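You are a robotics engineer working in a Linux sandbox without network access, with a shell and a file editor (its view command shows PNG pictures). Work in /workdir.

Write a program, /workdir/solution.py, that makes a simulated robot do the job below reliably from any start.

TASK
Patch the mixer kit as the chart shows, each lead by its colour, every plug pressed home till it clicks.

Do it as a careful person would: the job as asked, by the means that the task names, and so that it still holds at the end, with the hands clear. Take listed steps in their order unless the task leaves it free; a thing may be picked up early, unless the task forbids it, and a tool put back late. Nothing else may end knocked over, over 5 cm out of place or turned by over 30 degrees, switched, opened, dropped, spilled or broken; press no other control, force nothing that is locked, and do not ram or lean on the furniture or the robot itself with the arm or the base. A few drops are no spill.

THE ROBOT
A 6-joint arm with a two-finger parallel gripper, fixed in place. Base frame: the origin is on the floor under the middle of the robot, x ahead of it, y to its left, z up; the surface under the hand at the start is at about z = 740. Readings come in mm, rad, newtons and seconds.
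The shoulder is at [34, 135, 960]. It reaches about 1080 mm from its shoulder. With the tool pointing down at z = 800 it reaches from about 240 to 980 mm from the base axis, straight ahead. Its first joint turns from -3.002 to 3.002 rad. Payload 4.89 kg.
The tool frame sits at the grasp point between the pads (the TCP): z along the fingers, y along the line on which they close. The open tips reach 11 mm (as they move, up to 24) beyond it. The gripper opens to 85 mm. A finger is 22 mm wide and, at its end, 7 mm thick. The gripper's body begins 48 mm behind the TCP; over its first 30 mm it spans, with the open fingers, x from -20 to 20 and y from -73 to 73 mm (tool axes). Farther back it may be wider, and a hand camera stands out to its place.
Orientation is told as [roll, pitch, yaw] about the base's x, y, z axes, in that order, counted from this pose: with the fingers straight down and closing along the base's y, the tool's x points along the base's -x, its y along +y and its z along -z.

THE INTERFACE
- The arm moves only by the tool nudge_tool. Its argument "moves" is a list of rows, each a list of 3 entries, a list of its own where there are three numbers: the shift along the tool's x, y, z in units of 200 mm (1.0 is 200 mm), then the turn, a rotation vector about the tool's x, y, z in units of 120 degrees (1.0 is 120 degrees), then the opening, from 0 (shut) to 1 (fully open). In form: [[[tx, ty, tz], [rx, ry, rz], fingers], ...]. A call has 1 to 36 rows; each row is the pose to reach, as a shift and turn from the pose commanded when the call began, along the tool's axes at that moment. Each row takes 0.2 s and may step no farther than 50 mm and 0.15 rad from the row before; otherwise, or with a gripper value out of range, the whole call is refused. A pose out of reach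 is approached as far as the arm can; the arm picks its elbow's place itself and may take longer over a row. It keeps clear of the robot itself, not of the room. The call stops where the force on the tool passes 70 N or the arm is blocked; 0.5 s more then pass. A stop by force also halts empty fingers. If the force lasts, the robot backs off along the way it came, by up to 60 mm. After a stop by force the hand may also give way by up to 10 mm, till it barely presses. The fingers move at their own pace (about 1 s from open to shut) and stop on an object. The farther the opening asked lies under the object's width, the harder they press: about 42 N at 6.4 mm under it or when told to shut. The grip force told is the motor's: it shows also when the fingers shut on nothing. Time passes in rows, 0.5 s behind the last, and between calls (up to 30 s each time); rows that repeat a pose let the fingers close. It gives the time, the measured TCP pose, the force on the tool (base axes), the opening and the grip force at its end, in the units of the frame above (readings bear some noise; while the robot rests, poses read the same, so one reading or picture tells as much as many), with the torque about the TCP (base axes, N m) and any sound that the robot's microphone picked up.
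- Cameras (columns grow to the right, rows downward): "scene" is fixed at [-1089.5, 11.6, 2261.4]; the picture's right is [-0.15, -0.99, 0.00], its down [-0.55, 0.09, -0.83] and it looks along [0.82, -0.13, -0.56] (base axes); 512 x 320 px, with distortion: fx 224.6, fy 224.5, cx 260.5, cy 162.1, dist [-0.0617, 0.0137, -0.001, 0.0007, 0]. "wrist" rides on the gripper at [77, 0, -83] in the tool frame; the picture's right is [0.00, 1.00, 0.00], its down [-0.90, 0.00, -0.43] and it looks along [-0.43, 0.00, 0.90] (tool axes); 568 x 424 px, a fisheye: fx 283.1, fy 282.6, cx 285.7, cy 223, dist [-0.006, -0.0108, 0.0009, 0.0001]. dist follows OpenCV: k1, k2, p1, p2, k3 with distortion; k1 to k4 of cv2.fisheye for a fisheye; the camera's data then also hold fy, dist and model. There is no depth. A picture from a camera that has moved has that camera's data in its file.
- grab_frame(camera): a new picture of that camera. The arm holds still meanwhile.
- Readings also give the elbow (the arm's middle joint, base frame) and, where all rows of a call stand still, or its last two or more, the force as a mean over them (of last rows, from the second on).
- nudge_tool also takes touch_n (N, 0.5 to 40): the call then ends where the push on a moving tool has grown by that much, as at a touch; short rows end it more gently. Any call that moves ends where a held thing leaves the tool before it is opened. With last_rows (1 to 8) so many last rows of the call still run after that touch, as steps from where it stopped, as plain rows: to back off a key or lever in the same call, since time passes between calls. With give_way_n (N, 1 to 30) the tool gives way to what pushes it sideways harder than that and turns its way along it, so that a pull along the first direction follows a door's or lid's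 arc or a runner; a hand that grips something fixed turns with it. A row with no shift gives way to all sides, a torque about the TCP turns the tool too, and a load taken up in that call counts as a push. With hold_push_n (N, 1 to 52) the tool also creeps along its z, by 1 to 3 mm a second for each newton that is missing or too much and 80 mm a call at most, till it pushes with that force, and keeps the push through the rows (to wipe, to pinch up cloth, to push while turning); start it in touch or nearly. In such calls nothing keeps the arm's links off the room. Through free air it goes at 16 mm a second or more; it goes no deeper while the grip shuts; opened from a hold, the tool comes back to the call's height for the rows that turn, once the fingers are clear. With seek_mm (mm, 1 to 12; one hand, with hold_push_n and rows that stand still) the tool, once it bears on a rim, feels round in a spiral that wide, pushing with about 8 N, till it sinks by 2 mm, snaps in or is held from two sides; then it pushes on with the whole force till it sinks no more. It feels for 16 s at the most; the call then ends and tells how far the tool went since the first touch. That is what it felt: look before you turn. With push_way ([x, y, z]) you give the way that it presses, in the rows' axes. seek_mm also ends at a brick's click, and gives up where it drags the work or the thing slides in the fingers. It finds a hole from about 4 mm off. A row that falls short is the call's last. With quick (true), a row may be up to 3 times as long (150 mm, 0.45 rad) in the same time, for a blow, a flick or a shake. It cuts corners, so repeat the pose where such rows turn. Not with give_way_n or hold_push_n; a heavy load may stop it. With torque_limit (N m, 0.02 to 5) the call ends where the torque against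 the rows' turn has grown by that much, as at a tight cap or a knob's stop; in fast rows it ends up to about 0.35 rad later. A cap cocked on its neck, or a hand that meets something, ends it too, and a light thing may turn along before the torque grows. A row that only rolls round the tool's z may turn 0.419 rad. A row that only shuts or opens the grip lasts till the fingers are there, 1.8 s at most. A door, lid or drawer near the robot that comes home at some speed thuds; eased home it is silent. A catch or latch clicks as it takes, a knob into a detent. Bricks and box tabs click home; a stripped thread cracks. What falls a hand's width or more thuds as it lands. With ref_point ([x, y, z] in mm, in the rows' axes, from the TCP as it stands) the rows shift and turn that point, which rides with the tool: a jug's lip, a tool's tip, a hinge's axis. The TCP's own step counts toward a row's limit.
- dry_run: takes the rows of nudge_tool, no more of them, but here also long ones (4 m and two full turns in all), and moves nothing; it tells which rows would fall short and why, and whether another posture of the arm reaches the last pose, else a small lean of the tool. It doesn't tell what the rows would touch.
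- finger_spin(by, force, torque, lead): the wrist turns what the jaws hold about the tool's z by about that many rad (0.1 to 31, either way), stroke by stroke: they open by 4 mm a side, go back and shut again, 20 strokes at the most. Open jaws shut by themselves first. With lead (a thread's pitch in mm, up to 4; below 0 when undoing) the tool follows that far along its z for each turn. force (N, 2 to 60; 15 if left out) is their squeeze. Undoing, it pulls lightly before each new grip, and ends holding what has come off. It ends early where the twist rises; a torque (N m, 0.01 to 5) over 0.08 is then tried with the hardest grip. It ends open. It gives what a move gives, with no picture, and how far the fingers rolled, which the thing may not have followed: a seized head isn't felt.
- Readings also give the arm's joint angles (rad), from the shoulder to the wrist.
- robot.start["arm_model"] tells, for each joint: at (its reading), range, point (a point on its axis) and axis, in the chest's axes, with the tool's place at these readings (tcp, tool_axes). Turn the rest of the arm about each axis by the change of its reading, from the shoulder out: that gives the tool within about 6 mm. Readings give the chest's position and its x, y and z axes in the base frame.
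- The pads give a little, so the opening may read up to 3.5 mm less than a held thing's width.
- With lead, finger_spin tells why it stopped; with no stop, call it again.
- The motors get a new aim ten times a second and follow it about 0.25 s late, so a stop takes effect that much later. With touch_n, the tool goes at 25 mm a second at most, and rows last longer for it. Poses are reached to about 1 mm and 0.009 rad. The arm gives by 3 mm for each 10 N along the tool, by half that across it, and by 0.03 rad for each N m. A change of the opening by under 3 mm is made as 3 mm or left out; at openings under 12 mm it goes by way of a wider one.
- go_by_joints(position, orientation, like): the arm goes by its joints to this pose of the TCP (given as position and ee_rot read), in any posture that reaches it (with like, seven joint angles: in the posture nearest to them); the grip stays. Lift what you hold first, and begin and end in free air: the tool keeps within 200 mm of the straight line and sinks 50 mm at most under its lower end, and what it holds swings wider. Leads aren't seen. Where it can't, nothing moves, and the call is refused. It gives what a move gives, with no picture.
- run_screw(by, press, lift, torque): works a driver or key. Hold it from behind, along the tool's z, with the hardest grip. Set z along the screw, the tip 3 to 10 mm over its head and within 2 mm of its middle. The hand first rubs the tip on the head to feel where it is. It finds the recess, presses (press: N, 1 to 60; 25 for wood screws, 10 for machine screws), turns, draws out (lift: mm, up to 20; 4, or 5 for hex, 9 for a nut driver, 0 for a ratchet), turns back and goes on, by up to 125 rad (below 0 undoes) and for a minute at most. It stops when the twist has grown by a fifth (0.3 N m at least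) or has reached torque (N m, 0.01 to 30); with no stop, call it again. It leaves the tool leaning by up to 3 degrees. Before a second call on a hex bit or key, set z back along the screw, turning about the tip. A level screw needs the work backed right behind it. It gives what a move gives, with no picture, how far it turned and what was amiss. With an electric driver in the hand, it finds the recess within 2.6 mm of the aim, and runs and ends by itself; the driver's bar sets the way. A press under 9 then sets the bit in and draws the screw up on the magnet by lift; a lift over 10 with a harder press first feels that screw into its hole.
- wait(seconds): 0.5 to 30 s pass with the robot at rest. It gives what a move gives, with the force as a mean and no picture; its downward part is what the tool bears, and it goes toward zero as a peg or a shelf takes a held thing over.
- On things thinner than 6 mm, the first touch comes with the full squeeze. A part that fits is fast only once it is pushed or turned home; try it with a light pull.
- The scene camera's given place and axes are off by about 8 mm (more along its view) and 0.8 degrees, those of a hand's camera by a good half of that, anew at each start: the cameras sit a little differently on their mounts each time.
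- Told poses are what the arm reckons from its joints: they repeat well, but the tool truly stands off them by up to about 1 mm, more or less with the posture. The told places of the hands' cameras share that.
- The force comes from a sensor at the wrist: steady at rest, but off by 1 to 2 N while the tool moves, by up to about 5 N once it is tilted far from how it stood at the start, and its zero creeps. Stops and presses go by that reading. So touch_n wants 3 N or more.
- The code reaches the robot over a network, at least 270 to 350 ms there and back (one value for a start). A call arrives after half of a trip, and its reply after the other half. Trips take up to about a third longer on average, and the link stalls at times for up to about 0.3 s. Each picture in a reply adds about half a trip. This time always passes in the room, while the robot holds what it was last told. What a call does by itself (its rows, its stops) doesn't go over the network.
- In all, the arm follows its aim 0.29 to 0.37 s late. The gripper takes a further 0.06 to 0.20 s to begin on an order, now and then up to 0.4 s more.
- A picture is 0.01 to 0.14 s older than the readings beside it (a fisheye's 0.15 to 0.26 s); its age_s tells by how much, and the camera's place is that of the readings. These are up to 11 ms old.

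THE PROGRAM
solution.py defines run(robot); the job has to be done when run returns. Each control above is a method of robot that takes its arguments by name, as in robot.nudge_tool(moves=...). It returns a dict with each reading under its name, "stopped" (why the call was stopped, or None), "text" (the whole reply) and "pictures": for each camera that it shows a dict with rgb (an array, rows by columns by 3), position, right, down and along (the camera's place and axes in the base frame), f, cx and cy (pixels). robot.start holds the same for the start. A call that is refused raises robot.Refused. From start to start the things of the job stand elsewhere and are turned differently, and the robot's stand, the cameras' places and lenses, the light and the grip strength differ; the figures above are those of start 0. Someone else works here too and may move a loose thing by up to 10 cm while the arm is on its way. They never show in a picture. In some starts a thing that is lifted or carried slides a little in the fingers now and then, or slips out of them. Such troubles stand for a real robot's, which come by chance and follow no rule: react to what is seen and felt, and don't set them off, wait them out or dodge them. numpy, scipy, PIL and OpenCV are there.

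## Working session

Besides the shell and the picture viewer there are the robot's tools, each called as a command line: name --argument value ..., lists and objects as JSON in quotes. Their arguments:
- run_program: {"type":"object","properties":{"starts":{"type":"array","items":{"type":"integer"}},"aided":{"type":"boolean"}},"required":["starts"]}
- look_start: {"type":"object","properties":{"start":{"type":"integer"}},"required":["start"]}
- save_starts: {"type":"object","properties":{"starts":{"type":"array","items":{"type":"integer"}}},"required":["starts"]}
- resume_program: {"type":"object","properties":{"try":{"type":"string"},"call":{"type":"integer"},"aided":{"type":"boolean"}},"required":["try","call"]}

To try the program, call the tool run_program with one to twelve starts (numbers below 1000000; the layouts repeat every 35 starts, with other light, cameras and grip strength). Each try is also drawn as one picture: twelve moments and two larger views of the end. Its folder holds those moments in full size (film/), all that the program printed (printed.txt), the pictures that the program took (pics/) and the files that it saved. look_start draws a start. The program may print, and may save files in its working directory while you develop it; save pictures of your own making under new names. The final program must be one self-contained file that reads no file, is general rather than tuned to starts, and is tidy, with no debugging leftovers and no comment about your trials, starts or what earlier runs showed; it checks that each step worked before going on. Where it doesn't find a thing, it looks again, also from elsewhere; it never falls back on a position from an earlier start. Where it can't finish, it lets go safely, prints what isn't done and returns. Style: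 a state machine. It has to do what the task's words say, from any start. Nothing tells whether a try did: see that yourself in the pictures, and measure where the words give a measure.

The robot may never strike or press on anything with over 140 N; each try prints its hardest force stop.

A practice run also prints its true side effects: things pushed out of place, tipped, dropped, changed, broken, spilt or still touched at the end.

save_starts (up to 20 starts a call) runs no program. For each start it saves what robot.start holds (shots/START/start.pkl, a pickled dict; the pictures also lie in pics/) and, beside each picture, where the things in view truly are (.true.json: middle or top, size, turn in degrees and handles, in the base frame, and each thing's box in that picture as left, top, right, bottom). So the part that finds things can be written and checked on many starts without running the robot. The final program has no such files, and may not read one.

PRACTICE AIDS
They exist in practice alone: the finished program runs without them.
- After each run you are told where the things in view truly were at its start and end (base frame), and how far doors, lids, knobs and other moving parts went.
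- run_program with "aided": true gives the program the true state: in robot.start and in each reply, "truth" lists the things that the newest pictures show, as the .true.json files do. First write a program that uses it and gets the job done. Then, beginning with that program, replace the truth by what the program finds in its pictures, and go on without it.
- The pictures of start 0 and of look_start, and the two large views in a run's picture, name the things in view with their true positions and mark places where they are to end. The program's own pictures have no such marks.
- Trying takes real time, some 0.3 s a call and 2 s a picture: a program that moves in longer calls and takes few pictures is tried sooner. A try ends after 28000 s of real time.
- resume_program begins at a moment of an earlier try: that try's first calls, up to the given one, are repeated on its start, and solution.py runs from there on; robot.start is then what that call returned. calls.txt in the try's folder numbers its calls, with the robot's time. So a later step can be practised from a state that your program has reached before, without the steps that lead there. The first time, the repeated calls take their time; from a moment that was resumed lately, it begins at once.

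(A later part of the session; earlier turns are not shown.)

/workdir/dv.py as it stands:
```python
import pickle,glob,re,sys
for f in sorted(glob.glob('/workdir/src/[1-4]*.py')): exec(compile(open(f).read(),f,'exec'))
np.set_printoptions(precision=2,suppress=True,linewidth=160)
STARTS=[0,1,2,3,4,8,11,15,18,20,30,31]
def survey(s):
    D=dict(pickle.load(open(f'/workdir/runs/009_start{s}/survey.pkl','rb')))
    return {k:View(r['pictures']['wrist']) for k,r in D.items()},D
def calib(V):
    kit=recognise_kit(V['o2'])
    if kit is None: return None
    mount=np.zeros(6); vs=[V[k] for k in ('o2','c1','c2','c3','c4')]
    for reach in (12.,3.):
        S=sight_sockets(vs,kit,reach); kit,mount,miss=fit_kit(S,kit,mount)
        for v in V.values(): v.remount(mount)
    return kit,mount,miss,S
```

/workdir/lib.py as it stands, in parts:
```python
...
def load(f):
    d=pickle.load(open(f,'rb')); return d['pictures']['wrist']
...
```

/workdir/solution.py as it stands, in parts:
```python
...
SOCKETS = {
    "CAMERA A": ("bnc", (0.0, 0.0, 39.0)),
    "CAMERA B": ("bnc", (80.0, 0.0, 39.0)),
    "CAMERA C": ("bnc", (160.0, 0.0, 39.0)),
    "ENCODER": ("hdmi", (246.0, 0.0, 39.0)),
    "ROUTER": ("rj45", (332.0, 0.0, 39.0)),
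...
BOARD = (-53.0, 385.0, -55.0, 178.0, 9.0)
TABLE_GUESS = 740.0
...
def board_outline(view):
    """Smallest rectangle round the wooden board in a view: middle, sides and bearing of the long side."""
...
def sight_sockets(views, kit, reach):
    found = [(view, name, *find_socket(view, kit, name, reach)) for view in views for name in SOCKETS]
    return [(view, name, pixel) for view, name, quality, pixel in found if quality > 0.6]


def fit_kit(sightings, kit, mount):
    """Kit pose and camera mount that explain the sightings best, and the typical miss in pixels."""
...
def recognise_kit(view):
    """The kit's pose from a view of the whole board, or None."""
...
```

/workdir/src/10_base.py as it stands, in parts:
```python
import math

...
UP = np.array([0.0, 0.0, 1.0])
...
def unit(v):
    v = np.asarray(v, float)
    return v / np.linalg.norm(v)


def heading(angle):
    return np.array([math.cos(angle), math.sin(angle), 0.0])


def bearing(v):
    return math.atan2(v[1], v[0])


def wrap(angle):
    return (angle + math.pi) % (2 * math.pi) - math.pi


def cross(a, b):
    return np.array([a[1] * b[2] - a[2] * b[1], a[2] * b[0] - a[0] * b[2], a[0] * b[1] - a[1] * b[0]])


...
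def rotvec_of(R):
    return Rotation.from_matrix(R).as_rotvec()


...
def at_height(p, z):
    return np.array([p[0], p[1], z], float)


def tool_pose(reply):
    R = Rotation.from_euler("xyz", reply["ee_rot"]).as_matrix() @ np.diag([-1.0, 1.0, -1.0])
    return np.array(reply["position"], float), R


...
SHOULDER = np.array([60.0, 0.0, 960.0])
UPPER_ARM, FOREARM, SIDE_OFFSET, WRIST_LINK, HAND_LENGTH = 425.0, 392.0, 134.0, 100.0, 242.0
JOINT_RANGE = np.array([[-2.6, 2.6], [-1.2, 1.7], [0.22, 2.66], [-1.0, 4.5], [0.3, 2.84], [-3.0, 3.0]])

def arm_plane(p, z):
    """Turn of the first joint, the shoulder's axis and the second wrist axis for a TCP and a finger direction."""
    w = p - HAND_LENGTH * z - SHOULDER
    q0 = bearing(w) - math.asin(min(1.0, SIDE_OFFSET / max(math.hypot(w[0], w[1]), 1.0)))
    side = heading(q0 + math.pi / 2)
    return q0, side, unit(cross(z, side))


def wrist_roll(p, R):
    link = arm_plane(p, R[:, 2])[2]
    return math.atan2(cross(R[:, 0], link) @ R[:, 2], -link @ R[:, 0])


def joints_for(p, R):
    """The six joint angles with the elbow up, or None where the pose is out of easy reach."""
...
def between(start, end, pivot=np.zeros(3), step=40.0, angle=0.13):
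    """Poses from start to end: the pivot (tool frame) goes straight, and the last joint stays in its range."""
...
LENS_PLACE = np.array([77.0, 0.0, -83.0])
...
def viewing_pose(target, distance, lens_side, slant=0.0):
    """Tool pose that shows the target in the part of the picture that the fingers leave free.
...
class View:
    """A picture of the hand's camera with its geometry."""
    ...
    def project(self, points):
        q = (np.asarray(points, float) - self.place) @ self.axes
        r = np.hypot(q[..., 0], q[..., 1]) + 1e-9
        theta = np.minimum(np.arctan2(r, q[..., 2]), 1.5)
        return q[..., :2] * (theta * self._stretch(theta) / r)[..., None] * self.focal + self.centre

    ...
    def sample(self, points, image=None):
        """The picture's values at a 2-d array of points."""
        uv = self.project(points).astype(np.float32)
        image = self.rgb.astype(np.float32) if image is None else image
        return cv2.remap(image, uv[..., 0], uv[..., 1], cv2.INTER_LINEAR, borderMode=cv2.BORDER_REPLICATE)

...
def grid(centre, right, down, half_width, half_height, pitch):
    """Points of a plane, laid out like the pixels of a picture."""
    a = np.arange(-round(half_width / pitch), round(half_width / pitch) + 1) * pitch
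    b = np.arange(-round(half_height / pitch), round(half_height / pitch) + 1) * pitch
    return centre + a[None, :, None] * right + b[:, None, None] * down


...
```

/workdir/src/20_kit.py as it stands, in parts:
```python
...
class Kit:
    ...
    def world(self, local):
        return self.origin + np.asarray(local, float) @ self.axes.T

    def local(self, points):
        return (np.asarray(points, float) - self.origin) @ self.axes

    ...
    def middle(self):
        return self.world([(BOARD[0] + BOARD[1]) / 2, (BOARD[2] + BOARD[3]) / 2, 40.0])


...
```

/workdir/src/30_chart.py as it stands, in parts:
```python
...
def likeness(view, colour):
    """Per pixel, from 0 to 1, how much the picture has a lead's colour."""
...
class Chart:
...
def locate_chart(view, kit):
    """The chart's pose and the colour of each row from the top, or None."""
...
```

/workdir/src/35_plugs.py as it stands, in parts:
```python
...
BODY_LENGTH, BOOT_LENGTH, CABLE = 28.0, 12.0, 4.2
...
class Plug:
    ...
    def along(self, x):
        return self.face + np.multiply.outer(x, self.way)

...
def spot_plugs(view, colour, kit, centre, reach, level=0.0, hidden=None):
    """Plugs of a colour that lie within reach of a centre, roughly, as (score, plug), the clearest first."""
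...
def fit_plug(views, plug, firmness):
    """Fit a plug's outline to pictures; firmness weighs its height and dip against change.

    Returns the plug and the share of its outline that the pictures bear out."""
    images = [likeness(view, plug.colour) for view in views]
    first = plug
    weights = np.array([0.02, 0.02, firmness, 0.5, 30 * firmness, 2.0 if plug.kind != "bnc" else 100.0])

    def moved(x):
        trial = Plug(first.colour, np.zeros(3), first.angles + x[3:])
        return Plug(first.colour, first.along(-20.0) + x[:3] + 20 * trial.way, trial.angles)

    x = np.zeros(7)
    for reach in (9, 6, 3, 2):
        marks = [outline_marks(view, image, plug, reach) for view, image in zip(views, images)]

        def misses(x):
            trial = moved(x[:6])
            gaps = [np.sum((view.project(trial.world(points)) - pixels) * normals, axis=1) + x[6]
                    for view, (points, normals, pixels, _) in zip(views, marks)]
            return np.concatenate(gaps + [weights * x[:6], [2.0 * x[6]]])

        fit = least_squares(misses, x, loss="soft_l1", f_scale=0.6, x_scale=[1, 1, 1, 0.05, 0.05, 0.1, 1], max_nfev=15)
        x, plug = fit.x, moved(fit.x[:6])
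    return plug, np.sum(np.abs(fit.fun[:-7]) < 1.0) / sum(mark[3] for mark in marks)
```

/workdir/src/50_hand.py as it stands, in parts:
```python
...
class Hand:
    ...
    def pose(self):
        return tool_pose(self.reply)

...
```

```bash
cd /workdir && cat > t7.py <<'E'
from dv import *
V,D=survey(30); kit,mount,miss,S=calib(V)
ims=[]
for z,k in ((40,'c2'),(52,'c2')):
    P=grid(kit.world([165,60,z]),kit.u,-kit.v,240,130,0.5)
    im=np.clip(V[k].sample(P),0,255).astype(np.uint8)[:,:,::-1].copy()
    for u in range(-60,400,20):
        x=int((u-165+240)*2); cv2.line(im,(x,0),(x,6),(0,0,255)); 
        if u%40==0: cv2.putText(im,str(u),(x-10,18),0,0.35,(0,0,255))
    for v in range(-60,190,20):
        y=int((60+130-v)*2); cv2.line(im,(0,y),(6,y),(0,0,255)); cv2.putText(im,str(v),(8,y+3),0,0.35,(0,0,255))
    B=[(-30,30,-35,35),(50,110,-35,35),(130,190,-35,35),(211,281,-35,35),(302,362,-35,35)] if z==40 else [(22,310,84,160)]
    for a,b,c,d in B: cv2.rectangle(im,(int((a+75)*2),int((190-c)*2)),(int((b+75)*2),int((190-d)*2)),(0,255,0))
    ims.append(im[260:] if z==40 else im[:260])
cv2.imwrite('v/a.png',np.vstack(ims[::-1]))
E
python t7.py
cat > t8.py <<'E'
from dv import *
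import json
for s in range(35):
    T={}
    for f in glob.glob(f'shots/{s}/pics/*.true.json'):
        for t in json.load(open(f))['things']:
            if t['name'].endswith('plug'): T[tuple(t['centre'])]=t
    T=list(T.values())
    def seg(t):
        d=heading(math.radians(t['yaw']+90)); c=np.array(t['centre']); return c+np.linspace(-14,14,8)[:,None]*d
    out=[]
    for t in T:
        m=min([np.linalg.norm(seg(t)[:,None]-seg(o)[None],axis=2).min() for o in T if o is not t] or [99])
        if m<30: out.append(f"{t['name'][:3]}:{m:.0f}")
    print(s,len(T),' '.join(out),end=' | ')
E
python t8.py
```

```text
0 10  | 1 6  | 2 2  | 3 10 gre:29 gre:29 | 4 8 red:16 red:16 | 5 10  | 6 10  | 7 10  | 8 4  | 9 8  | 10 9  | 11 10  | 12 5  | 13 10  | 14 10 red:20 red:20 | 15 8  | 16 10 gre:26 gre:26 | 17 6  | 18 10  | 19 7  | 20 10  | 21 10  | 22 8  | 23 10  | 24 9  | 25 8  | 26 10  | 27 10  | 28 5  | 29 10  | 30 10  | 31 10 red:23 red:23 blu:24 blu:24 | 32 8  | 33 8  | 34 10  | 
```

View /workdir/v/a.png

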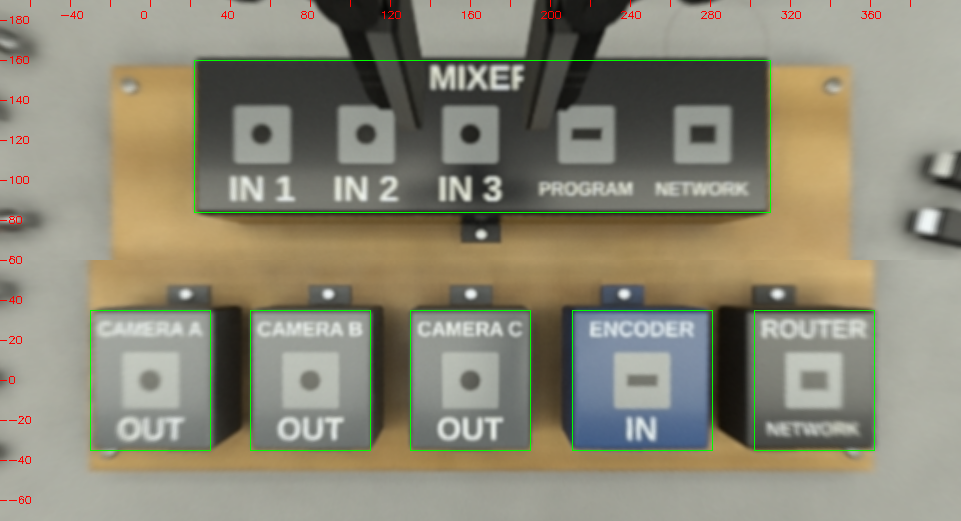

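```bash
cd /workdir && cat > src/40_room.py <<'E'


# ---------------------------------------------------------------- keeping clear

# Blocks of the kit: from u, to u, from v, to v, height.
BOXES = np.array([(-30, 30, -35, 35, 40), (50, 110, -35, 35, 40), (130, 190, -35, 35, 40), (211, 281, -35, 35, 40),
                  (302, 362, -35, 35, 40), (22, 310, 84, 160, 52)], float)
BLOCKS = np.vstack([BOXES, BOARD])
CANOPY = np.array([[-130.0, 460.0, -110.0, 200.0, 165.0]])
STAND_RADIUS = 235.0


@functools.lru_cache(maxsize=None)
def hand_spheres(gap):
    """Spheres (x, y, z, radius in the tool frame) that cover the hand, the wrist and the camera."""
    half = gap / 2
    tip = math.sqrt(57.15 ** 2 - (half - 5) ** 2) - 33.15
    finger = [(x, half + 3.25, tip - z, 3.25) for x in (-7.75, 0, 7.75) for z in (3.25, 10)]
    finger += [(x, half + 6, tip - z, 6) for x in (-6, 6) for z in (17, 26)]
    finger += [(x, y, z, 12) for x in (-8, 8) for y, z in ((half + 9, -24), (half + 21, -36), (51, -64))]
    spheres = [(x, side * y, z, r) for x, y, z, r in finger for side in (-1, 1)]
    spheres += [(*(41 * heading(k * math.pi / 4))[:2], -96, 16) for k in range(8)]
    spheres += [(0, -20, -68, 24), (0, 20, -68, 24), (0, 0, -140, 50), (0, 0, -190, 50), (0, 0, -HAND_LENGTH, 72)]
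    spheres += [(79, 0, -90, 24), (58, 0, -100, 18)]
    return np.array(spheres, float)


def arm_spheres(pose, joints):
    """Spheres (base frame) that cover the first wrist joint and the forearm."""
    p, R = pose
    q0, side, link = arm_plane(p, R[:, 2])
    wrist = p - HAND_LENGTH * R[:, 2] - WRIST_LINK * link
    end = wrist - SIDE_OFFSET * side
    elbow = SHOULDER + UPPER_ARM * (math.cos(joints[1]) * UP + math.sin(joints[1]) * heading(q0))
    return np.array([[*point, 72.0] for point in (wrist, end, 0.75 * end + 0.25 * elbow, (end + elbow) / 2)])


def placed(spheres, pose):
    return np.column_stack([pose[0] + spheres[:, :3] @ pose[1].T, spheres[:, 3]])


def gap_between(a, b):
    """Smallest gap between two sets of spheres."""
    if len(a) == 0 or len(b) == 0:
        return math.inf
    return float(np.min(np.linalg.norm(a[:, None, :3] - b[None, :, :3], axis=2) - a[:, 3:] - b[:, 3]))


def plug_spheres(plug):
    radius = (plug.shape["width"] + plug.shape["height"]) / 4
    return np.array([[*plug.along(x), r] for x, r in ((5, 4.5), (-6, radius), (-14, radius), (-22, radius), (-33, 4))])


def seated_plug(kit, socket, colour):
    return Plug(colour, kit.socket(socket), [kit.pose[3] + math.pi / 2, math.pi / 2, 0.0])


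class Room:
    """The things that the arm must not touch."""

    def __init__(self, kit):
        self.kit, self.chart = kit, None
        self.seated = {}

    def block_gaps(self, points, blocks=BLOCKS):
        q = self.kit.local(points)[:, None]
        out = np.stack([np.maximum(blocks[:, 0] - q[..., 0], q[..., 0] - blocks[:, 1]),
                        np.maximum(blocks[:, 2] - q[..., 1], q[..., 1] - blocks[:, 3]), q[..., 2] - blocks[:, 4]], -1)
        return np.min(np.linalg.norm(np.maximum(out, 0), axis=-1) + np.minimum(out.max(axis=-1), 0), axis=1)

    def chart_gaps(self, points):
        """Distance from the chart's wedge, or from all the room that it may take while it is not located."""
        chart, half = self.chart, CHART_SIZE[0] / 2
        if chart is None:
            chart, half = Chart(*self.kit.world([160, 185, 0])[:2], self.kit.pose[3], self.kit.table), half + 110
        q = points - chart.foot
        out = np.column_stack([np.abs(q @ chart.across) - half, q @ cross(chart.across, chart.slope),
                               q[:, 2] - CHART_SIZE[1] * math.cos(CHART_LEAN)])
        return np.maximum(out.max(axis=1), np.linalg.norm(np.maximum(out[:, [0, 2]], 0), axis=1) + np.minimum(
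            out[:, [0, 2]].max(axis=1), 0)) - 8

    def clearance(self, pose, gap, canopy=False):
        """The arm's smallest gap to the kit, the chart and the table (mm); far below zero if out of reach."""
        joints = joints_for(*pose)
        if joints is None:
            return -1000.0
        spheres = np.vstack([placed(hand_spheres(gap), pose), arm_spheres(pose, joints)])
        points, radii = spheres[:, :3], spheres[:, 3]
        over_table = points[:, 2] - self.kit.table + np.where(radii < 10, 50, 0)
        gaps = [over_table, self.block_gaps(points, np.vstack([BLOCKS, CANOPY]) if canopy else BLOCKS),
                self.chart_gaps(points), np.hypot(points[:, 0], points[:, 1]) - STAND_RADIUS + np.where(radii > 60, 100, 0)]
        seated = [plug_spheres(seated_plug(self.kit, *item)) for item in self.seated.items()]
        return min([float(np.min(np.min(gaps, axis=0) - radii))] + [gap_between(spheres, plug) for plug in seated])

    def support(self, point):
        """Height of what is under a point."""
        u, v, _ = self.kit.local(point)
        under = (BLOCKS[:, 0] < u) & (u < BLOCKS[:, 1]) & (BLOCKS[:, 2] < v) & (v < BLOCKS[:, 3])
        return self.kit.table + BLOCKS[under, 4].max(initial=0.0)

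    def in_sight(self, eye, points):
        lines = points[:, None] + np.linspace(0.04, 0.6, 20)[:, None] * (eye - points)[:, None]
        return self.block_gaps(lines.reshape(-1, 3), BOXES).min() > 0

    def mask(self, view, colour):
        """The pixels in which the kit, the chart or a seated plug could pass for a loose plug of a colour."""
        t = np.linspace(0, 1, 9)
        square = np.array([(a, b) for a in t for b in t if a in (0, 1) or b in (0, 1)])
        boxes = {"black": BOXES, "blue": BOXES[3:4]}.get(colour, [])
        solids = [self.kit.world([(u0 - 2 + a * (u1 - u0 + 4), v0 - 2 + b * (v1 - v0 + 14), z)
                                  for a, b in square for z in (BOARD[4], top + 1)]) for u0, u1, v0, v1, top in boxes]
        for socket in (name for name, seated in self.seated.items() if seated == colour):
            solids.append(self.kit.socket(socket) + [13 * heading(a * 2 * math.pi) + z * UP for a in t for z in (0, 42)])
        if self.chart is not None:
            solids.append(self.chart.at((square[:, 0] - 0.5) * CHART_SIZE[0], square[:, 1] * CHART_SIZE[1]))
        mask = np.zeros(view.rgb.shape[:2], np.uint8)
        for points in solids:
            cv2.fillConvexPoly(mask, cv2.convexHull(np.round(view.project(points)).astype(np.int32)), 1)
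        return mask > 0
E
cat > src/45_grasps.py <<'E'


# ---------------------------------------------------------------- grasps

PAD_CORNER = np.array([-11.0, 0.0, 24.0])
PLUG_IN_TILTS = np.radians([60, 55, 50, 45])
MOVING_TILTS = np.radians([30, 15, 0, 45, -15])


class Grasp:
    """A hold on a lying plug from above, with the hand leaning back over the cable by tilt.

    With a tilt near 60 degrees the nose stands out beyond the fingers, so that it can be plugged in.
    A turned hand has its camera on the cable's side."""

    def __init__(self, plug, tilt, play=8.0, aside=0.0, turned=False, back=None):
        self.plug, self.tilt = plug, tilt
        self.width = plug.shape["height" if plug.on_edge else "width"]
        height = plug.shape["width" if plug.on_edge else "height"]
        self.gap = self.width + 2 * play
        across = unit(cross(UP, plug.way))
        top = cross(plug.way, across)
        R = np.column_stack([math.cos(tilt) * plug.way + math.sin(tilt) * top, -across,
                             math.sin(tilt) * plug.way - math.cos(tilt) * top])
        back = 5 + 22 * math.cos(tilt) if back is None else back
        corner = PAD_CORNER * [math.copysign(1, tilt + 1e-6), 1, 1]
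        p = plug.along(-back + (22 if tilt < 0 else 0)) - (height / 2 - 1.2) * top - R @ corner
        self.pose = (p + aside * across, R * [-1, -1, 1] if turned else R)
        self.axes = self.pose[1].T @ np.column_stack([plug.way, across, top])
        self.face = self.pose[1].T @ (plug.face - p)

    def taken_at(self, pose):
        """Note where the hand really closed; the fingers bring the plug to their middle."""
        self.face = pose[1].T @ (self.plug.face - pose[0]) * [1, 0, 1]

    def holding(self, face, way, top):
        """The tool's pose that puts the plug's face at a place, its nose along way and its upper side toward top."""
        R = np.column_stack([way, cross(top, way), top]) @ self.axes.T
        return face - R @ self.face, R

    def plugged(self, socket, side, above=0.0):
        return self.holding(socket + above * UP, -UP, heading(side))


def backed_off(pose, distance):
    return pose[0] - distance * pose[1][:, 2], pose[1]


def raised(pose, height):
    return pose[0] + height * UP, pose[1]
E
sed -i 's/^import math$/import functools\nimport math/' src/10_base.py
cat > t9.py <<'E'
from dv import *
import time
V,D=survey(31); kit,mount,miss,S=calib(V)
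room=Room(kit); room.chart=locate_chart(V['ch'],kit)[0]
pl=Plug('red',kit.world([100,-130,7]),[kit.pose[3],0,0])
g=Grasp(pl,math.radians(60)); print(g.pose,g.face,np.linalg.det(g.pose[1]),room.clearance(g.pose,g.gap))
for s in STARTS:
    V,D=survey(s); kit,mount,miss,S=calib(V)
    room=Room(kit); room.chart=locate_chart(V['ch'],kit)[0]
    print(s,kit.local(room.chart.foot)[:2].round(),[round(room.clearance(g.plugged(kit.socket(n),kit.pose[3]+math.pi/2),30)) for n in SOCKETS], round(room.clearance(g.plugged(kit.socket('IN 3'),kit.pose[3]+math.pi/2,80),30)))
t=time.time()
for i in range(100): room.clearance(g.pose,g.gap)
print(time.time()-t)
E
python t9.py
```

```text
(array([414.1 ,  36.48, 762.13]), array([[-0.  , -1.  , -0.  ],
       [-0.5 ,  0.  , -0.87],
       [ 0.87, -0.  , -0.5 ]])) [ 2.02 -0.   34.96] 1.0 15.798076211353418
0 [ 83. 247.] [-1000, -1000, 7, 7, 7, -1000, 7, 7, 7, 7] 65
1 [184. 243.] [-1000, -1000, 7, 7, 7, -1000, -1000, 7, 7, 7] 56
2 [142. 224.] [-1000, -1000, -1000, 7, 7, -1000, -1000, -1000, -1000, 5] -1000
3 [138. 265.] [-1000, -1000, -1000, 7, 7, -1000, -1000, -1000, -1000, -1000] -1000
4 [110. 222.] [-1000, -1000, -1000, 7, 7, -1000, -1000, -1000, -1000, -1000] -1000
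8 [249. 206.] [-1000, -1000, -1000, 7, 7, -1000, -1000, -1000, -13, -15] -1000
11 [195. 223.] [-1000, -1000, 7, 7, 7, -1000, -1000, -1000, -1000, -1000] -1000
15 [265. 252.] [-1000, 7, 7, 7, 7, -4, 3, 7, 7, 7] 51
18 [127. 248.] [-1000, -1000, -1000, 7, 7, -1000, -1000, -1000, -1000, -1000] -1000
20 [117. 255.] [-1000, -1000, -1000, 7, 7, -1000, -1000, -1000, 7, 7] -1000
30 [159. 247.] [-1000, 7, 7, 7, 7, -1000, 7, 7, 7, 7] 62
31 [ 61. 243.] [-1000, 7, 7, 7, 7, -1000, 7, 7, 7, 7] 56
0.01734185218811035
```

```bash
cd /workdir && cat > t9.py <<'E'
from dv import *
d=pickle.load(open('shots/0/start.pkl','rb')); print([j['range'] for j in d['arm_model']['joints']] if 'joints' in d['arm_model'] else d['arm_model'])
for s in STARTS:
    V,D=survey(s); kit,mount,miss,S=calib(V)
    g=Grasp(Plug('red',kit.world([100,-130,7]),[kit.pose[3],0,0]),math.radians(60))
    print(s,kit.local(SHOULDER)[:2].round(),[round(wrist_roll(*g.plugged(kit.socket(n),kit.pose[3]+math.pi/2)),2) for n in SOCKETS])
E
python t9.py
```

```text
{'at': [0.19181, 0.18815, 0.0, 1.6427, 1.83033, 1.56957, 0.19076], 'range': [[-2.96706, 2.96706], [-1.65806, 1.95477], [0.0, 0.0], [0.03491, 2.86234], [-1.15192, 4.76475], [-2.96706, 2.96706], [-3.05433, 3.05433]], 'point': [[60.0, 0.0, 0.0], [33.7, 135.5, 0.0], [33.7, 135.5, 0.0], [136.7, 22.0, 417.5], [508.6, 94.2, 316.7], [484.4, 218.9, 316.7], [582.5, 238.1, 216.7]], 'axis': [[0.0, 0.0, 1.0], [-0.1906, 0.9817, 0.0], [0.0, 0.0, 0.0], [-0.1906, 0.9817, 0.0], [0.1906, -0.9817, 0.0], [-0.9817, -0.1906, 0.0004], [-0.0006, 0.0011, -1.0]], 'slides': [False, False, False, False, False, False, False], 'tcp': [582.4, 238.3, 74.6], 'tool_axes': [[-1.0, -0.0011, 0.0006], [-0.0011, 1.0, 0.0011], [-0.0006, 0.0011, -1.0]]}
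0 [ 101. -602.] [3.1, 3.01, 2.91, 2.82, 2.72, 3.05, 3.0, 2.95, 2.89, 2.83]
1 [ 148. -604.] [-3.12, 3.06, 2.97, 2.87, 2.77, 3.1, 3.05, 2.99, 2.94, 2.88]
2 [ 249. -552.] [-3.0, -3.1, 3.08, 2.97, 2.87, -3.08, -3.13, 3.09, 3.03, 2.97]
3 [ 198. -655.] [-3.07, 3.12, 3.04, 2.94, 2.85, -3.13, 3.1, 3.05, 2.99, 2.94]
4 [ 197. -653.] [-3.07, 3.12, 3.03, 2.94, 2.85, -3.14, 3.1, 3.05, 2.99, 2.94]
8 [ 198. -601.] [-3.07, 3.12, 3.03, 2.93, 2.83, -3.13, 3.1, 3.04, 2.99, 2.93]
11 [ 149. -654.] [-3.12, 3.07, 2.98, 2.89, 2.8, 3.1, 3.05, 3.0, 2.95, 2.89]
15 [  47. -553.] [3.03, 2.93, 2.83, 2.73, 2.63, 2.99, 2.93, 2.88, 2.82, 2.76]
18 [ 250. -651.] [-3.02, -3.1, 3.09, 3.0, 2.9, -3.09, -3.13, 3.1, 3.04, 2.99]
20 [ 199. -552.] [-3.06, 3.12, 3.02, 2.91, 2.81, -3.13, 3.1, 3.04, 2.98, 2.92]
30 [ 105. -485.] [3.1, 2.99, 2.88, 2.76, 2.65, 3.04, 2.98, 2.92, 2.85, 2.79]
31 [ 106. -484.] [3.1, 2.99, 2.88, 2.76, 2.65, 3.04, 2.98, 2.92, 2.85, 2.79]
```

```bash
cd /workdir && sed -i 's/\[0.22, 2.66\], \[-1.0, 4.5\], \[0.3, 2.84\], \[-3.0, 3.0\]/[0.22, 2.66], [-1.0, 4.5], [0.3, 2.84], [-3.02, 3.02]/' src/10_base.py && cat >> src/45_grasps.py <<'E'


def lifted(pose, level):
    return at_height(pose[0], max(pose[0][2], level)), pose[1]


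def roomiest_grasp(room, plug, neighbours, tilt, turned=False, back=None):
    """The grasp with this tilt whose fingers keep best off the neighbours, and by how much; or None."""
    others = np.vstack([np.zeros((0, 4))] + [plug_spheres(other) for other in neighbours])
    best = None
    for play, aside in ((8, 0), (5, 0), (6, 3), (6, -3), (3, 0)):
        grasp = Grasp(plug, tilt, play, aside, turned, back)
        if min(room.clearance(raised(grasp.pose, up), grasp.gap) for up in (0, 25, 70)) < 0:
            continue
        spheres = hand_spheres(grasp.gap)
        free = gap_between(placed(spheres, grasp.pose), others)
        if best is None or free > best[1] + 1:
            best = (grasp, free)
        if free > 2:
            break
    return best


def plugging_sides(kit, plug):
    """Bearings toward which the hand may lean as it plugs in: a flat plug has to lie along its slot."""
    if plug.kind == "bnc":
        return kit.pose[3] + np.arange(12) * math.pi / 6
    return kit.pose[3] + (0 if plug.on_edge else math.pi / 2) + np.array([0, math.pi])


def plan_plugging(room, plug, neighbours, socket, liked_side):
    """The best (cost, grasp, side) that takes a plug from where it lies into a socket, or None."""
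    place, plans = room.kit.socket(socket), []
    for tilt in PLUG_IN_TILTS:
        grasp, free = roomiest_grasp(room, plug, neighbours, tilt) or (None, -math.inf)
        if free < -1:
            continue
        for side in plugging_sides(room.kit, plug):
            if min(room.clearance(grasp.plugged(place, side, up), grasp.gap) for up in (0, 30, 70, 120)) > 0:
                plans.append((abs(wrap(side - liked_side)) + 4 * (PLUG_IN_TILTS[0] - tilt) + 0.2 * max(0, 2 - free),
                              grasp, side))
    return min(plans, key=lambda plan: plan[0], default=None)


def plan_moving(room, plug, neighbours, socket, liked_side, tether):
    """The best (cost, grasp, plug as laid) that brings a plug to where it can be taken for plugging in, or None."""
    kit = room.kit
    grasps = []
    for rank, (tilt, turned) in enumerate(itertools.product(MOVING_TILTS, (False, True))):
        grasp, free = roomiest_grasp(room, plug, neighbours, tilt, turned, 15 + 11 * math.cos(tilt)) or (None, None)
        if grasp is not None:
            grasps.append((0.05 * rank + 0.3 * max(0, 2 - free), grasp))
    start = kit.local(plug.face)
    anchor = kit.local(kit.socket(tether or socket))
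    from_left = start[0] < anchor[0] if tether is None else plug.way @ kit.u > 0
    spots = []
    for u, v, swing in itertools.product((0, -50, 50, -100, 100), (-130, -170, -210), (0, 0.4, -0.4, math.pi)):
        laid = Plug(plug.colour, kit.world([anchor[0] + u, v, plug.shape["height"] / 2]),
                    [kit.pose[3] + swing + (0 if from_left else math.pi), 0, plug.angles[2]])
        crowd = min([np.linalg.norm(other.middle - laid.middle) for other in neighbours], default=100)
        spots.append((abs(u) / 100 + abs(v + 130) / 100 + abs(swing) + max(0, 70 - crowd) / 15, laid))
    for cost, laid in sorted(spots, key=lambda spot: spot[0]):
        if plan_plugging(room, laid, neighbours, socket, liked_side) is None:
            continue
        for extra, grasp in sorted(grasps, key=lambda item: item[0]):
            pose = grasp.holding(laid.face, laid.way, UP)
            if min(room.clearance(raised(pose, up), grasp.gap) for up in (0, 70)) > 0:
                return cost + extra, grasp, laid
    return None
E
sed -i 's/^import math$/import itertools\nimport math/' src/10_base.py
cat > src/50_hand.py <<'E'


# ---------------------------------------------------------------- moving the hand

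FULL_GAP, LOOK_GAP = 85.0, 30.0


class Hand:
    """The robot's controls in terms of poses in the base frame."""

    def __init__(self, robot):
        self.robot = robot
        self.reply = robot.start
        self.gap = self.reply["finger_gap"]
        self.mount = np.zeros(6)

    @property
    def pose(self):
        return tool_pose(self.reply)

    @property
    def force(self):
        return np.array(self.reply.get("mean force", self.reply["wrist_force"]), float)

    @property
    def width(self):
        return self.reply["finger_gap"]

    @property
    def clicked(self):
        return any(word in str(self.reply.get("heard", "")) for word in ("snap", "click"))

    def follow(self, poses, gap=None, **options):
        """Run through the poses; False if the robot stopped on the way or fell short."""
        self.gap = self.gap if gap is None else gap
        for i in range(0, len(poses), 36):
            p0, R0 = self.pose
            moves = [[(R0.T @ (p - p0) / 200).tolist(), (rotvec_of(R0.T @ R) / math.radians(120)).tolist(),
                      min(1.0, self.gap / FULL_GAP)] for p, R in poses[i:i + 36]]
            self.reply = self.robot.nudge_tool(moves=moves, **options)
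            if self.reply["stopped"] or np.linalg.norm(self.pose[0] - poses[i:i + 36][-1][0]) > 5:
                return False
        return True

    def go(self, *goals, gap=None, step=40.0, **options):
        poses = [self.pose]
        for goal in goals:
            poses += between(poses[-1], goal, step=step)
        return self.follow(poses[1:], gap, **options)

    def shift(self, by, **options):
        p, R = self.pose
        return self.go((p + by, R), **options)

    def grip(self, gap):
        self.follow([self.pose], gap)

    def press_down(self, force, rows=8, **options):
        """Bear down with a force for some rows' time."""
        pose = self.pose
        self.follow([pose] * rows, hold_push_n=force, push_way=(-pose[1][2]).tolist(), **options)

    def look(self):
        return View(self.robot.grab_frame(camera="wrist")["pictures"]["wrist"], self.mount)
E
cat > src/60_job.py <<'E'


# ---------------------------------------------------------------- the job

SEARCH_STATIONS = ((-170, 110), (500, 110), (160, -120), (-130, -110), (450, -110), (-330, 60), (660, 60), (160, 110))
SKY = 225.0


class Job:
    """The state machine: each state is a method that returns the next state, or None at the end."""

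    def __init__(self, robot):
        self.hand = Hand(robot)
        self.kit = self.room = None
        self.routes = {}
        self.last_seen = {}
        self.attempts = collections.Counter()
        self.colour = self.socket = self.plug = self.grasp = self.side = self.laid = self.view = None
        self.neighbours = []

    # ---- ways of moving and looking

    def clear_path(self, goals, gap, open_air):
        """The poses through the goals, or None; the legs in open_air also keep above the leads."""
        poses = [self.hand.pose]
        for leg, goal in enumerate(goals):
            part = between(poses[-1], goal)
            least = -900 if leg == 0 and leg not in open_air else -1
            if any(self.room.clearance(pose, gap, leg in open_air) < least for pose in part):
                return None
            poses += part
        return poses[1:]

    def travel(self, goal, gap=None):
        """Go to a pose through free air: straight if that is clear, else up, across and down."""
        start, sky = self.hand.pose, self.kit.table + SKY
        home = viewing_pose(self.kit.world([160, -60, 0]), 360, self.kit.pose[3] - math.pi / 2)
        ways = [([goal], [0]), ([lifted(start, sky), lifted(goal, sky), goal], [1]),
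                ([raised(start, 60), lifted(goal, sky), goal], [1]), ([lifted(start, sky), raised(goal, 60), goal], [1]),
                ([lifted(start, sky), home, lifted(goal, sky), goal], [1, 2]),
                ([raised(start, 60), home, raised(goal, 60), goal], [])]
        if self.room.clearance(goal, gap or self.hand.width) < 0:
            return False
        for goals, open_air in ways:
            poses = self.clear_path(goals, gap or round(self.hand.width), open_air)
            if poses is not None:
                return self.hand.follow(poses, gap)
        return False

    def look_at(self, target, distance, sides, slant, points=None):
        """A picture of a target from the first of the sides that the arm can get to, or None."""
        for extra, side in itertools.product((0, 50), sides):
            pose = viewing_pose(target, distance + extra, side, slant)
            if points is not None and not self.room.in_sight(pose[0] + pose[1] @ LENS_PLACE, points):
                continue
            if self.room.clearance(pose, LOOK_GAP, canopy=bool(self.room.seated)) > 5 and self.travel(pose, LOOK_GAP):
                return self.hand.look()
        return None

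    @property
    def front(self):
        return self.kit.pose[3] - math.pi / 2

    def loose_plugs(self, view, centre, reach):
        return [(score, plug) for colour in LEADS
                for score, plug in spot_plugs(view, colour, self.kit, centre, reach, hidden=self.room.mask(view, colour))]

    # ---- states

    def find_kit(self):
        hand = self.hand
        view = View(hand.robot.start["pictures"]["wrist"])
        for spare in ([600, 200], [550, -100], [450, 450], [700, 100], [600, 200]):
            outline = board_outline(view)
            middle = at_height(spare, TABLE_GUESS) if outline is None else outline[0]
            hand.go(viewing_pose(middle, 400, bearing(middle) + math.pi), gap=LOOK_GAP)
            view = hand.look()
            outline = board_outline(view)
            if outline is None:
                continue
            middle, _, angle = outline
            side = angle - math.copysign(math.pi / 2, heading(angle + math.pi / 2) @ middle)
            hand.go(viewing_pose(middle, 330, side))
            self.view = hand.look()
            self.kit = recognise_kit(self.view)
            if self.kit is not None:
                self.room = Room(self.kit)
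                return self.calibrate
            view = self.view
        return None

    def calibrate(self):
        views = [self.view]
        for u, distance, side, slant in ((110, 225, -1.2, 0.25), (160, 200, 0, 0), (160, 230, 0, 0.55), (220, 225, 1.2, 0.25)):
            views.append(self.look_at(self.kit.world([u, 50, 45]), distance, [self.front + side], slant))
        views = [view for view in views if view is not None]
        for reach in (12.0, 3.0):
            sightings = sight_sockets(views, self.kit, reach)
            self.kit, self.hand.mount, miss = fit_kit(sightings, self.kit, self.hand.mount)
        self.room.kit = self.kit
        note("kit", self.kit.pose, miss, len(sightings))
        return self.read_chart

    def read_chart(self):
        view = self.look_at(self.kit.world([160, 320, 130]), 330, [self.front], 0.7)
        self.room.chart, colours = locate_chart(view, self.kit)
        self.routes = {"red": ["CAMERA A", "IN 2"], "yellow": ["CAMERA B", "IN 3"], "blue": ["CAMERA C", "IN 1"],
                       "green": ["ROUTER", "NETWORK"], "black": ["ENCODER", "PROGRAM"]}
        return self.next_plug

    def next_plug(self):
        for colour in ORDER:
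            for socket in self.routes[colour]:
                if socket not in self.room.seated and self.attempts[socket] < 6:
                    self.colour, self.socket = colour, socket
                    self.attempts[socket] += 1
                    note("=====", colour, socket)
                    return self.search
        return None

    def plan(self, plug, neighbours):
        """(cost, grasp, side to lean to or None, plug as laid or None), or None."""
        tether = next((name for name in self.routes[self.colour] if name in self.room.seated), None)
        liked = self.kit.pose[3] + math.radians(LIKED[self.socket])
        plan = plan_plugging(self.room, plug, neighbours, self.socket, liked)
        if plan is not None:
            return plan[0] + np.linalg.norm(plug.face - self.kit.socket(self.socket)) / 200, plan[1], plan[2], None
        plan = plan_moving(self.room, plug, neighbours, self.socket, liked, tether)
        return plan and (plan[0] + 20, plan[1], None, plan[2])

    def search(self):
        stations = [self.kit.world([u, v, 0]) for u, v in SEARCH_STATIONS]
        if self.colour in self.last_seen:
            known = at_height(self.last_seen[self.colour], self.kit.table)
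            stations = [known] + sorted(stations, key=lambda station: np.linalg.norm(station - known))
        for station in stations:
            view = self.look_at(station, 360, self.front + np.array([0, 0.8, -0.8, 1.6, -1.6]), 0.1)
            if view is None:
                continue
            found = [plug for score, plug in self.loose_plugs(view, station, 280) if score > 0.7]
            self.last_seen.update({plug.colour: plug.middle for plug in found[::-1]})
            plans = [(self.plan(plug, [other for other in found if other is not plug]), plug)
                     for plug in found if plug.colour == self.colour]
            plans = [(plan[0], plug) for plan, plug in plans if plan is not None]
            note("search", self.kit.local(station), [(p.colour, self.kit.local(p.middle).round()) for p in found], [c for c, _ in plans])
            if plans:
                self.view, self.plug = view, min(plans, key=lambda item: item[0])[1]
                self.neighbours = [other for other in found if other is not self.plug]
                return self.measure
        return self.next_plug

    def measure(self):
        plug = self.plug
        points = plug.along(np.array([-14.0, -26.0])) + 4 * UP
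        views = [self.look_at(plug.middle, 215, plug.angles[0] + side * np.array([1.3, 0.9, 1.8, 0.5, 2.3]), 0.5, points)
                 for side in (1, -1)]
        views = [view for view in views if view is not None]
        if views:
            self.plug, share = fit_plug([self.view] + views, level_by_parallax(plug, self.view, views), 0.05)
            note("measured", share, len(views), plug=self.plug)
            plan = self.plan(self.plug, self.neighbours) if share > 0.5 else None
            if plan is not None:
                _, self.grasp, self.side, self.laid = plan
                return self.pick_up
        return self.next_plug

    def pick_up(self):
        hand, grasp = self.hand, self.grasp
        note("grasp", math.degrees(grasp.tilt), grasp.gap, self.side and math.degrees(wrap(self.side - self.kit.pose[3])))
        if not self.travel(raised(grasp.pose, 30), grasp.gap):
            note("travel failed")
            return self.next_plug
        plug, share = fit_plug([hand.look()], self.plug, 2.0)
        note("pregrasp", share, plug.face - self.plug.face, plug=plug)
        if not hand.go(raised(grasp.pose, 8), grasp.pose, step=8, touch_n=4):
            note("touched", hand.pose[0] - grasp.pose[0])
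            hand.shift(1.0 * UP)
        hand.grip(0)
        grasp.taken_at(hand.pose)
        note("gripped", hand.width, hand.reply["grasp_force"], grasp=grasp)
        if abs(hand.width - grasp.width) > 2.5:
            hand.grip(grasp.gap)
            hand.shift(60 * UP)
            return self.next_plug
        return self.lay_down if self.side is None else self.carry

    def tow(self, goal):
        """Carry the held plug to a pose, round the front of the board, so that the lead trails over the table."""
        kit, start = self.kit, self.hand.pose
        a, b = kit.local(start[0]), kit.local(goal[0])
        corners = [(a[0], min(a[1], -140)), (b[0], min(b[1], -140))] if abs(a[0] - b[0]) > 100 else []
        for height, corners in itertools.product((130, 180), (corners, [])):
            level = max(kit.table + height, goal[0][2])
            goals = [raised(start, 60)] + [(at_height(kit.world([u, v, 0]), level), goal[1]) for u, v in corners]
            poses = self.clear_path(goals + [lifted(goal, level), goal], round(self.hand.width), [])
            if poses is not None:
                return self.hand.follow(poses)
        note("no tow path")
        return self.travel(goal)

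    def lay_down(self):
        hand = self.hand
        pose = self.grasp.holding(self.laid.face, self.laid.way, UP)
        if self.tow(raised(pose, 15)):
            hand.go(raised(pose, -2), step=6, touch_n=4)
        self.last_seen[self.colour] = self.laid.middle
        hand.grip(self.grasp.gap)
        hand.shift(60 * UP)
        note("laid", self.kit.local(self.laid.middle), snap=self)
        return self.next_plug

    def carry(self):
        place = self.kit.socket(self.socket)
        second = any(name in self.room.seated for name in self.routes[self.colour])
        hover = self.grasp.plugged(place, self.side, self.plug.shape["nose"] + 25)
        if not (self.travel(hover) if second else self.tow(hover)):
            note("carry failed", self.hand.reply["text"])
            self.hand.grip(self.grasp.gap)
            return self.next_plug
        self.hand.look()
        note("hover", grasp=self.grasp)
        return self.plug_in

    def face_height(self):
        p, R = self.hand.pose
        return (p + R @ self.grasp.face - self.kit.socket(self.socket))[2]

    def plug_in(self):
        hand, nose = self.hand, self.plug.shape["nose"]
        hand.go(self.grasp.plugged(self.kit.socket(self.socket), self.side, nose + 3), step=12, touch_n=5)
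        hand.press_down(12, 4, seek_mm=5)
        note("seek", self.face_height(), hand.reply.get("the tool went since the first touch"), hand.reply["stopped"][:50], hand.reply.get("heard"))
        for force in (16, 20, 24, 28, 32, 36, 40):
            if hand.clicked or self.face_height() < -3:
                break
            hand.press_down(force)
            note(" push", force, self.face_height(), hand.force, hand.reply.get("heard"))
        if hand.clicked:
            self.room.seated[self.socket] = self.colour
        hand.grip(self.grasp.width + 14)
        hand.go(backed_off(hand.pose, 50))
        hand.go(lifted(hand.pose, self.kit.table + SKY))
        self.last_seen[self.colour] = self.kit.world([self.kit.local(self.kit.socket(self.socket))[0], -130, 0])
        note("released", snap=self)
        return self.next_plug


def run(robot):
    state = Job(robot).find_kit
    while state is not None:
        state = state()
E
cat >> src/35_plugs.py <<'E'


def level_by_parallax(plug, view, others):
    """The plug, spotted on the table in one view, moved along that line of sight to where other views show it."""
    sight = unit(view.place - plug.middle)
    shifts = np.arange(0.0, 62.0, 2.0)[:, None] * sight / sight[2]
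    spine = plug.along(np.linspace(plug.shape["colour_ends"] - 3, -BODY_LENGTH, 6))
    rim = [plug.world([[x, y, 0.0] for x in (-16.0, -24.0)]) for y in (-3.0, 3.0)]
    points = shifts[:, None] + np.vstack([spine, *rim])
    scores = np.mean([other.sample(points, likeness(other, plug.colour)).mean(axis=1) for other in others], axis=0)
    return Plug(plug.colour, plug.face + shifts[np.argmax(scores - shifts[:, 2] / 200)], plug.angles)
E
sed -i 's/^import functools$/import collections\nimport functools/' src/10_base.py
cat > dev_tail.py <<'E'


ORDER = ["red", "yellow", "blue", "green", "black"]
LIKED = {"CAMERA A": 0, "CAMERA B": 0, "CAMERA C": 0, "ENCODER": 90, "ROUTER": 90,
         "IN 1": 90, "IN 2": 0, "IN 3": 0, "PROGRAM": -90, "NETWORK": -90}
E
cat > dev_note.py <<'E'


import pickle, time as _time
np.set_printoptions(precision=1, suppress=True, linewidth=200)
DEV = {"n": 0, "truth": [], "views": []}
_look = Hand.look
def _dev_look(self):
    r = self.robot.grab_frame(camera="wrist")
    DEV["truth"] = r.get("truth", []); DEV["hand"] = self
    DEV["views"].append(r)
    return View(r["pictures"]["wrist"], self.mount)
Hand.look = _dev_look
def _fmt(a):
    if isinstance(a, (float, np.floating)): return f"{a:.2f}"
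    if isinstance(a, (list, tuple)): return "[" + " ".join(_fmt(x) for x in a) + "]"
    return str(a)
def _true(colour, mid):
    T = [t for t in DEV["truth"] if t["name"] == colour + " plug"]
    return min(T, key=lambda t: np.linalg.norm(np.array(t["centre"]) - mid), default=None)
def note(*a, plug=None, grasp=None, snap=None):
    s = " ".join(_fmt(x) for x in a)
    if grasp is not None:
        p, R = DEV["hand"].pose
        way = R @ grasp.axes[:, 0]; c = p + R @ grasp.face + way * (grasp.plug.shape["nose"] - 40) / 2
        t = _true(grasp.plug.colour, c)
        if t: s += f" | inhand err(way,across,top) {(np.array(t['centre']) - c) @ R @ grasp.axes} tilt {t['tilt']}"
    if plug is not None:
        c = plug.along((plug.shape["nose"] - 40) / 2); t = _true(plug.colour, c)
        s += f" ang {np.degrees(plug.angles)} z {plug.middle[2]:.1f}"
        if t: s += f" | err {(c - t['centre']) @ plug.axes} true yaw {t['yaw'] + 90} tilt {t['tilt']}"
    if snap is not None and SNAP:
        j = snap; k = j.kit
        v = j.look_at(k.world([160, 70, 0]), 430, [j.front], 0.15)
        if v is not None:
            im = np.clip(v.sample(grid(k.world([160, -10, 30]), k.u, -k.v, 400, 230, 1.5)), 0, 255).astype(np.uint8)[:, :, ::-1].copy()
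            cv2.putText(im, f"{j.colour} {j.socket} {a[0]}", (3, 14), 0, 0.5, (0, 0, 255)); cv2.imwrite(f"snap{DEV['n']:02d}.png", im); DEV["n"] += 1
    print(f"{DEV['hand'].reply['time']:.0f}s #{len(DEV['views'])}" if "hand" in DEV else "", s, flush=True)
SNAP = True
_run = run
def run(robot):
    try: _run(robot)
    finally:
        pickle.dump(DEV["views"], open("views.pkl", "wb"))
E
cat > build.sh <<'E'
#!/bin/bash
cd /workdir
if [ "$1" = final ]; then cat src/*.py | grep -v '^\s*note(' > solution.py; else cat src/*.py dev_tail.py dev_note.py > solution.py; fi
python -c "import ast;ast.parse(open('solution.py').read())" && wc -l solution.py
E
chmod +x build.sh; ./build.sh; df -h /workdir | tail -1
```

```text
1224 solution.py
/dev/vda        252G  1.7G   80G   3% /
```

run_program --starts '[30]' --aided true

```text
start 30: the program crashed; ended at 76 s after 28 calls; force stops 0; side effects: wj red lead a is still touched; picture: runs/010_start30/film.png
truly, at the start (base frame, mm): red lead middle [603.0, 361.0, 743.0]; red plug middle [587.0, 244.0, 747.0], turned -177.0 degrees; red plug middle [631.0, 246.0, 747.0], turned -177.0 degrees; yellow lead middle [774.0, 363.0, 743.0]; yellow plug middle [707.0, 265.0, 747.0], turned 157.0 degrees; yellow plug middle [748.0, 247.0, 747.0], turned 156.0 degrees; blue lead middle [513.0, 368.0, 743.0]; blue plug middle [491.0, 251.0, 747.0], turned 180.0 degrees; blue plug middle [535.0, 251.0, 747.0], turned 180.0 degrees; black lead middle [614.0, -473.0, 744.0]; black plug middle [626.0, -356.0, 746.0], turned -13.0 degrees; black plug middle [661.0, -365.0, 746.0], turned -16.0 degrees; green lead middle [553.0, -518.0, 744.0]; green plug middle [524.0, -396.0, 746.0], turned 7.0 degrees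; green plug middle [563.0, -406.0, 747.0], turned 10.0 degrees
truly, at the end (base frame, mm): red lead middle [508.0, 197.0, 791.0]; red plug middle [538.0, 102.0, 805.0], turned -180.0 degrees; red plug middle [639.0, 217.0, 747.0], turned -96.0 degrees; yellow lead middle [774.0, 363.0, 743.0]; yellow plug middle [707.0, 265.0, 747.0], turned 157.0 degrees; yellow plug middle [748.0, 247.0, 747.0], turned 156.0 degrees; blue lead middle [513.0, 368.0, 743.0]; black lead middle [614.0, -473.0, 744.0]; patch chart middle [889.0, -56.0, 873.0], turned -91.0 degrees
20s #6 kit [544.7 104.3 739.5   4.7] 0.16 35
23s #7 ===== red CAMERA A
27s #8 search [-170.  110.    0.] [[red [-137.   42.    7.]] [red [-139.   86.    7.]] [yellow [-141.  204.    7.]] [yellow [-158.  164.    7.]] [blue [-144.   -9.    7.]] [blue [-144.  -52.    7.]]] [0.67 0.78]
42s #10 measured 0.86 2 ang [273.1   1.1   0. ] z 746.0 | err [ 0.2 -0.1 -1. ] true yaw -87.0 tilt 90
42s #10 grasp 60.00 30.00 0.00
48s #11 pregrasp 0.00 [0. 0. 0.] ang [273.1   1.1   0. ] z 746.0 | err [ 0.2 -0.1 -1. ] true yaw -87.0 tilt 90
52s #11 gripped 14.40 39.10 | inhand err(way,across,top) [-0.2  0.1  1. ] tilt 90
56s #12 hover | inhand err(way,across,top) [-0.5 -0.1  1.6] tilt 1
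Traceback (most recent call last):
  File "solution.py", line 1222, in run
    try: _run(robot)
         ~~~~^^^^^^^
  File "solution.py", line 1176, in run
    state = state()
  File "solution.py", line 1157, in plug_in
    note("seek", self.face_height(), hand.reply.get("the tool went since the first touch"), hand.reply["stopped"][:50], hand.reply.get("heard"))
                                                                                            ~~~~~~~~~~~~~~~~~~~~~^^^^^
TypeError: 'NoneType' object is not subscriptable
```

```bash
cd /workdir && sed -i 's/hand.reply\["stopped"\]\[:50\]/str(hand.reply["stopped"])[:50]/' src/60_job.py && ./build.sh && tail -5 runs/010_start30/calls.txt | cut -c1-300
```

```text
1224 solution.py
24 52.2 s nudge_tool
25 56.1 s nudge_tool
26 56.4 s grab_frame
27 58.6 s nudge_tool
28 76.3 s nudge_tool
```

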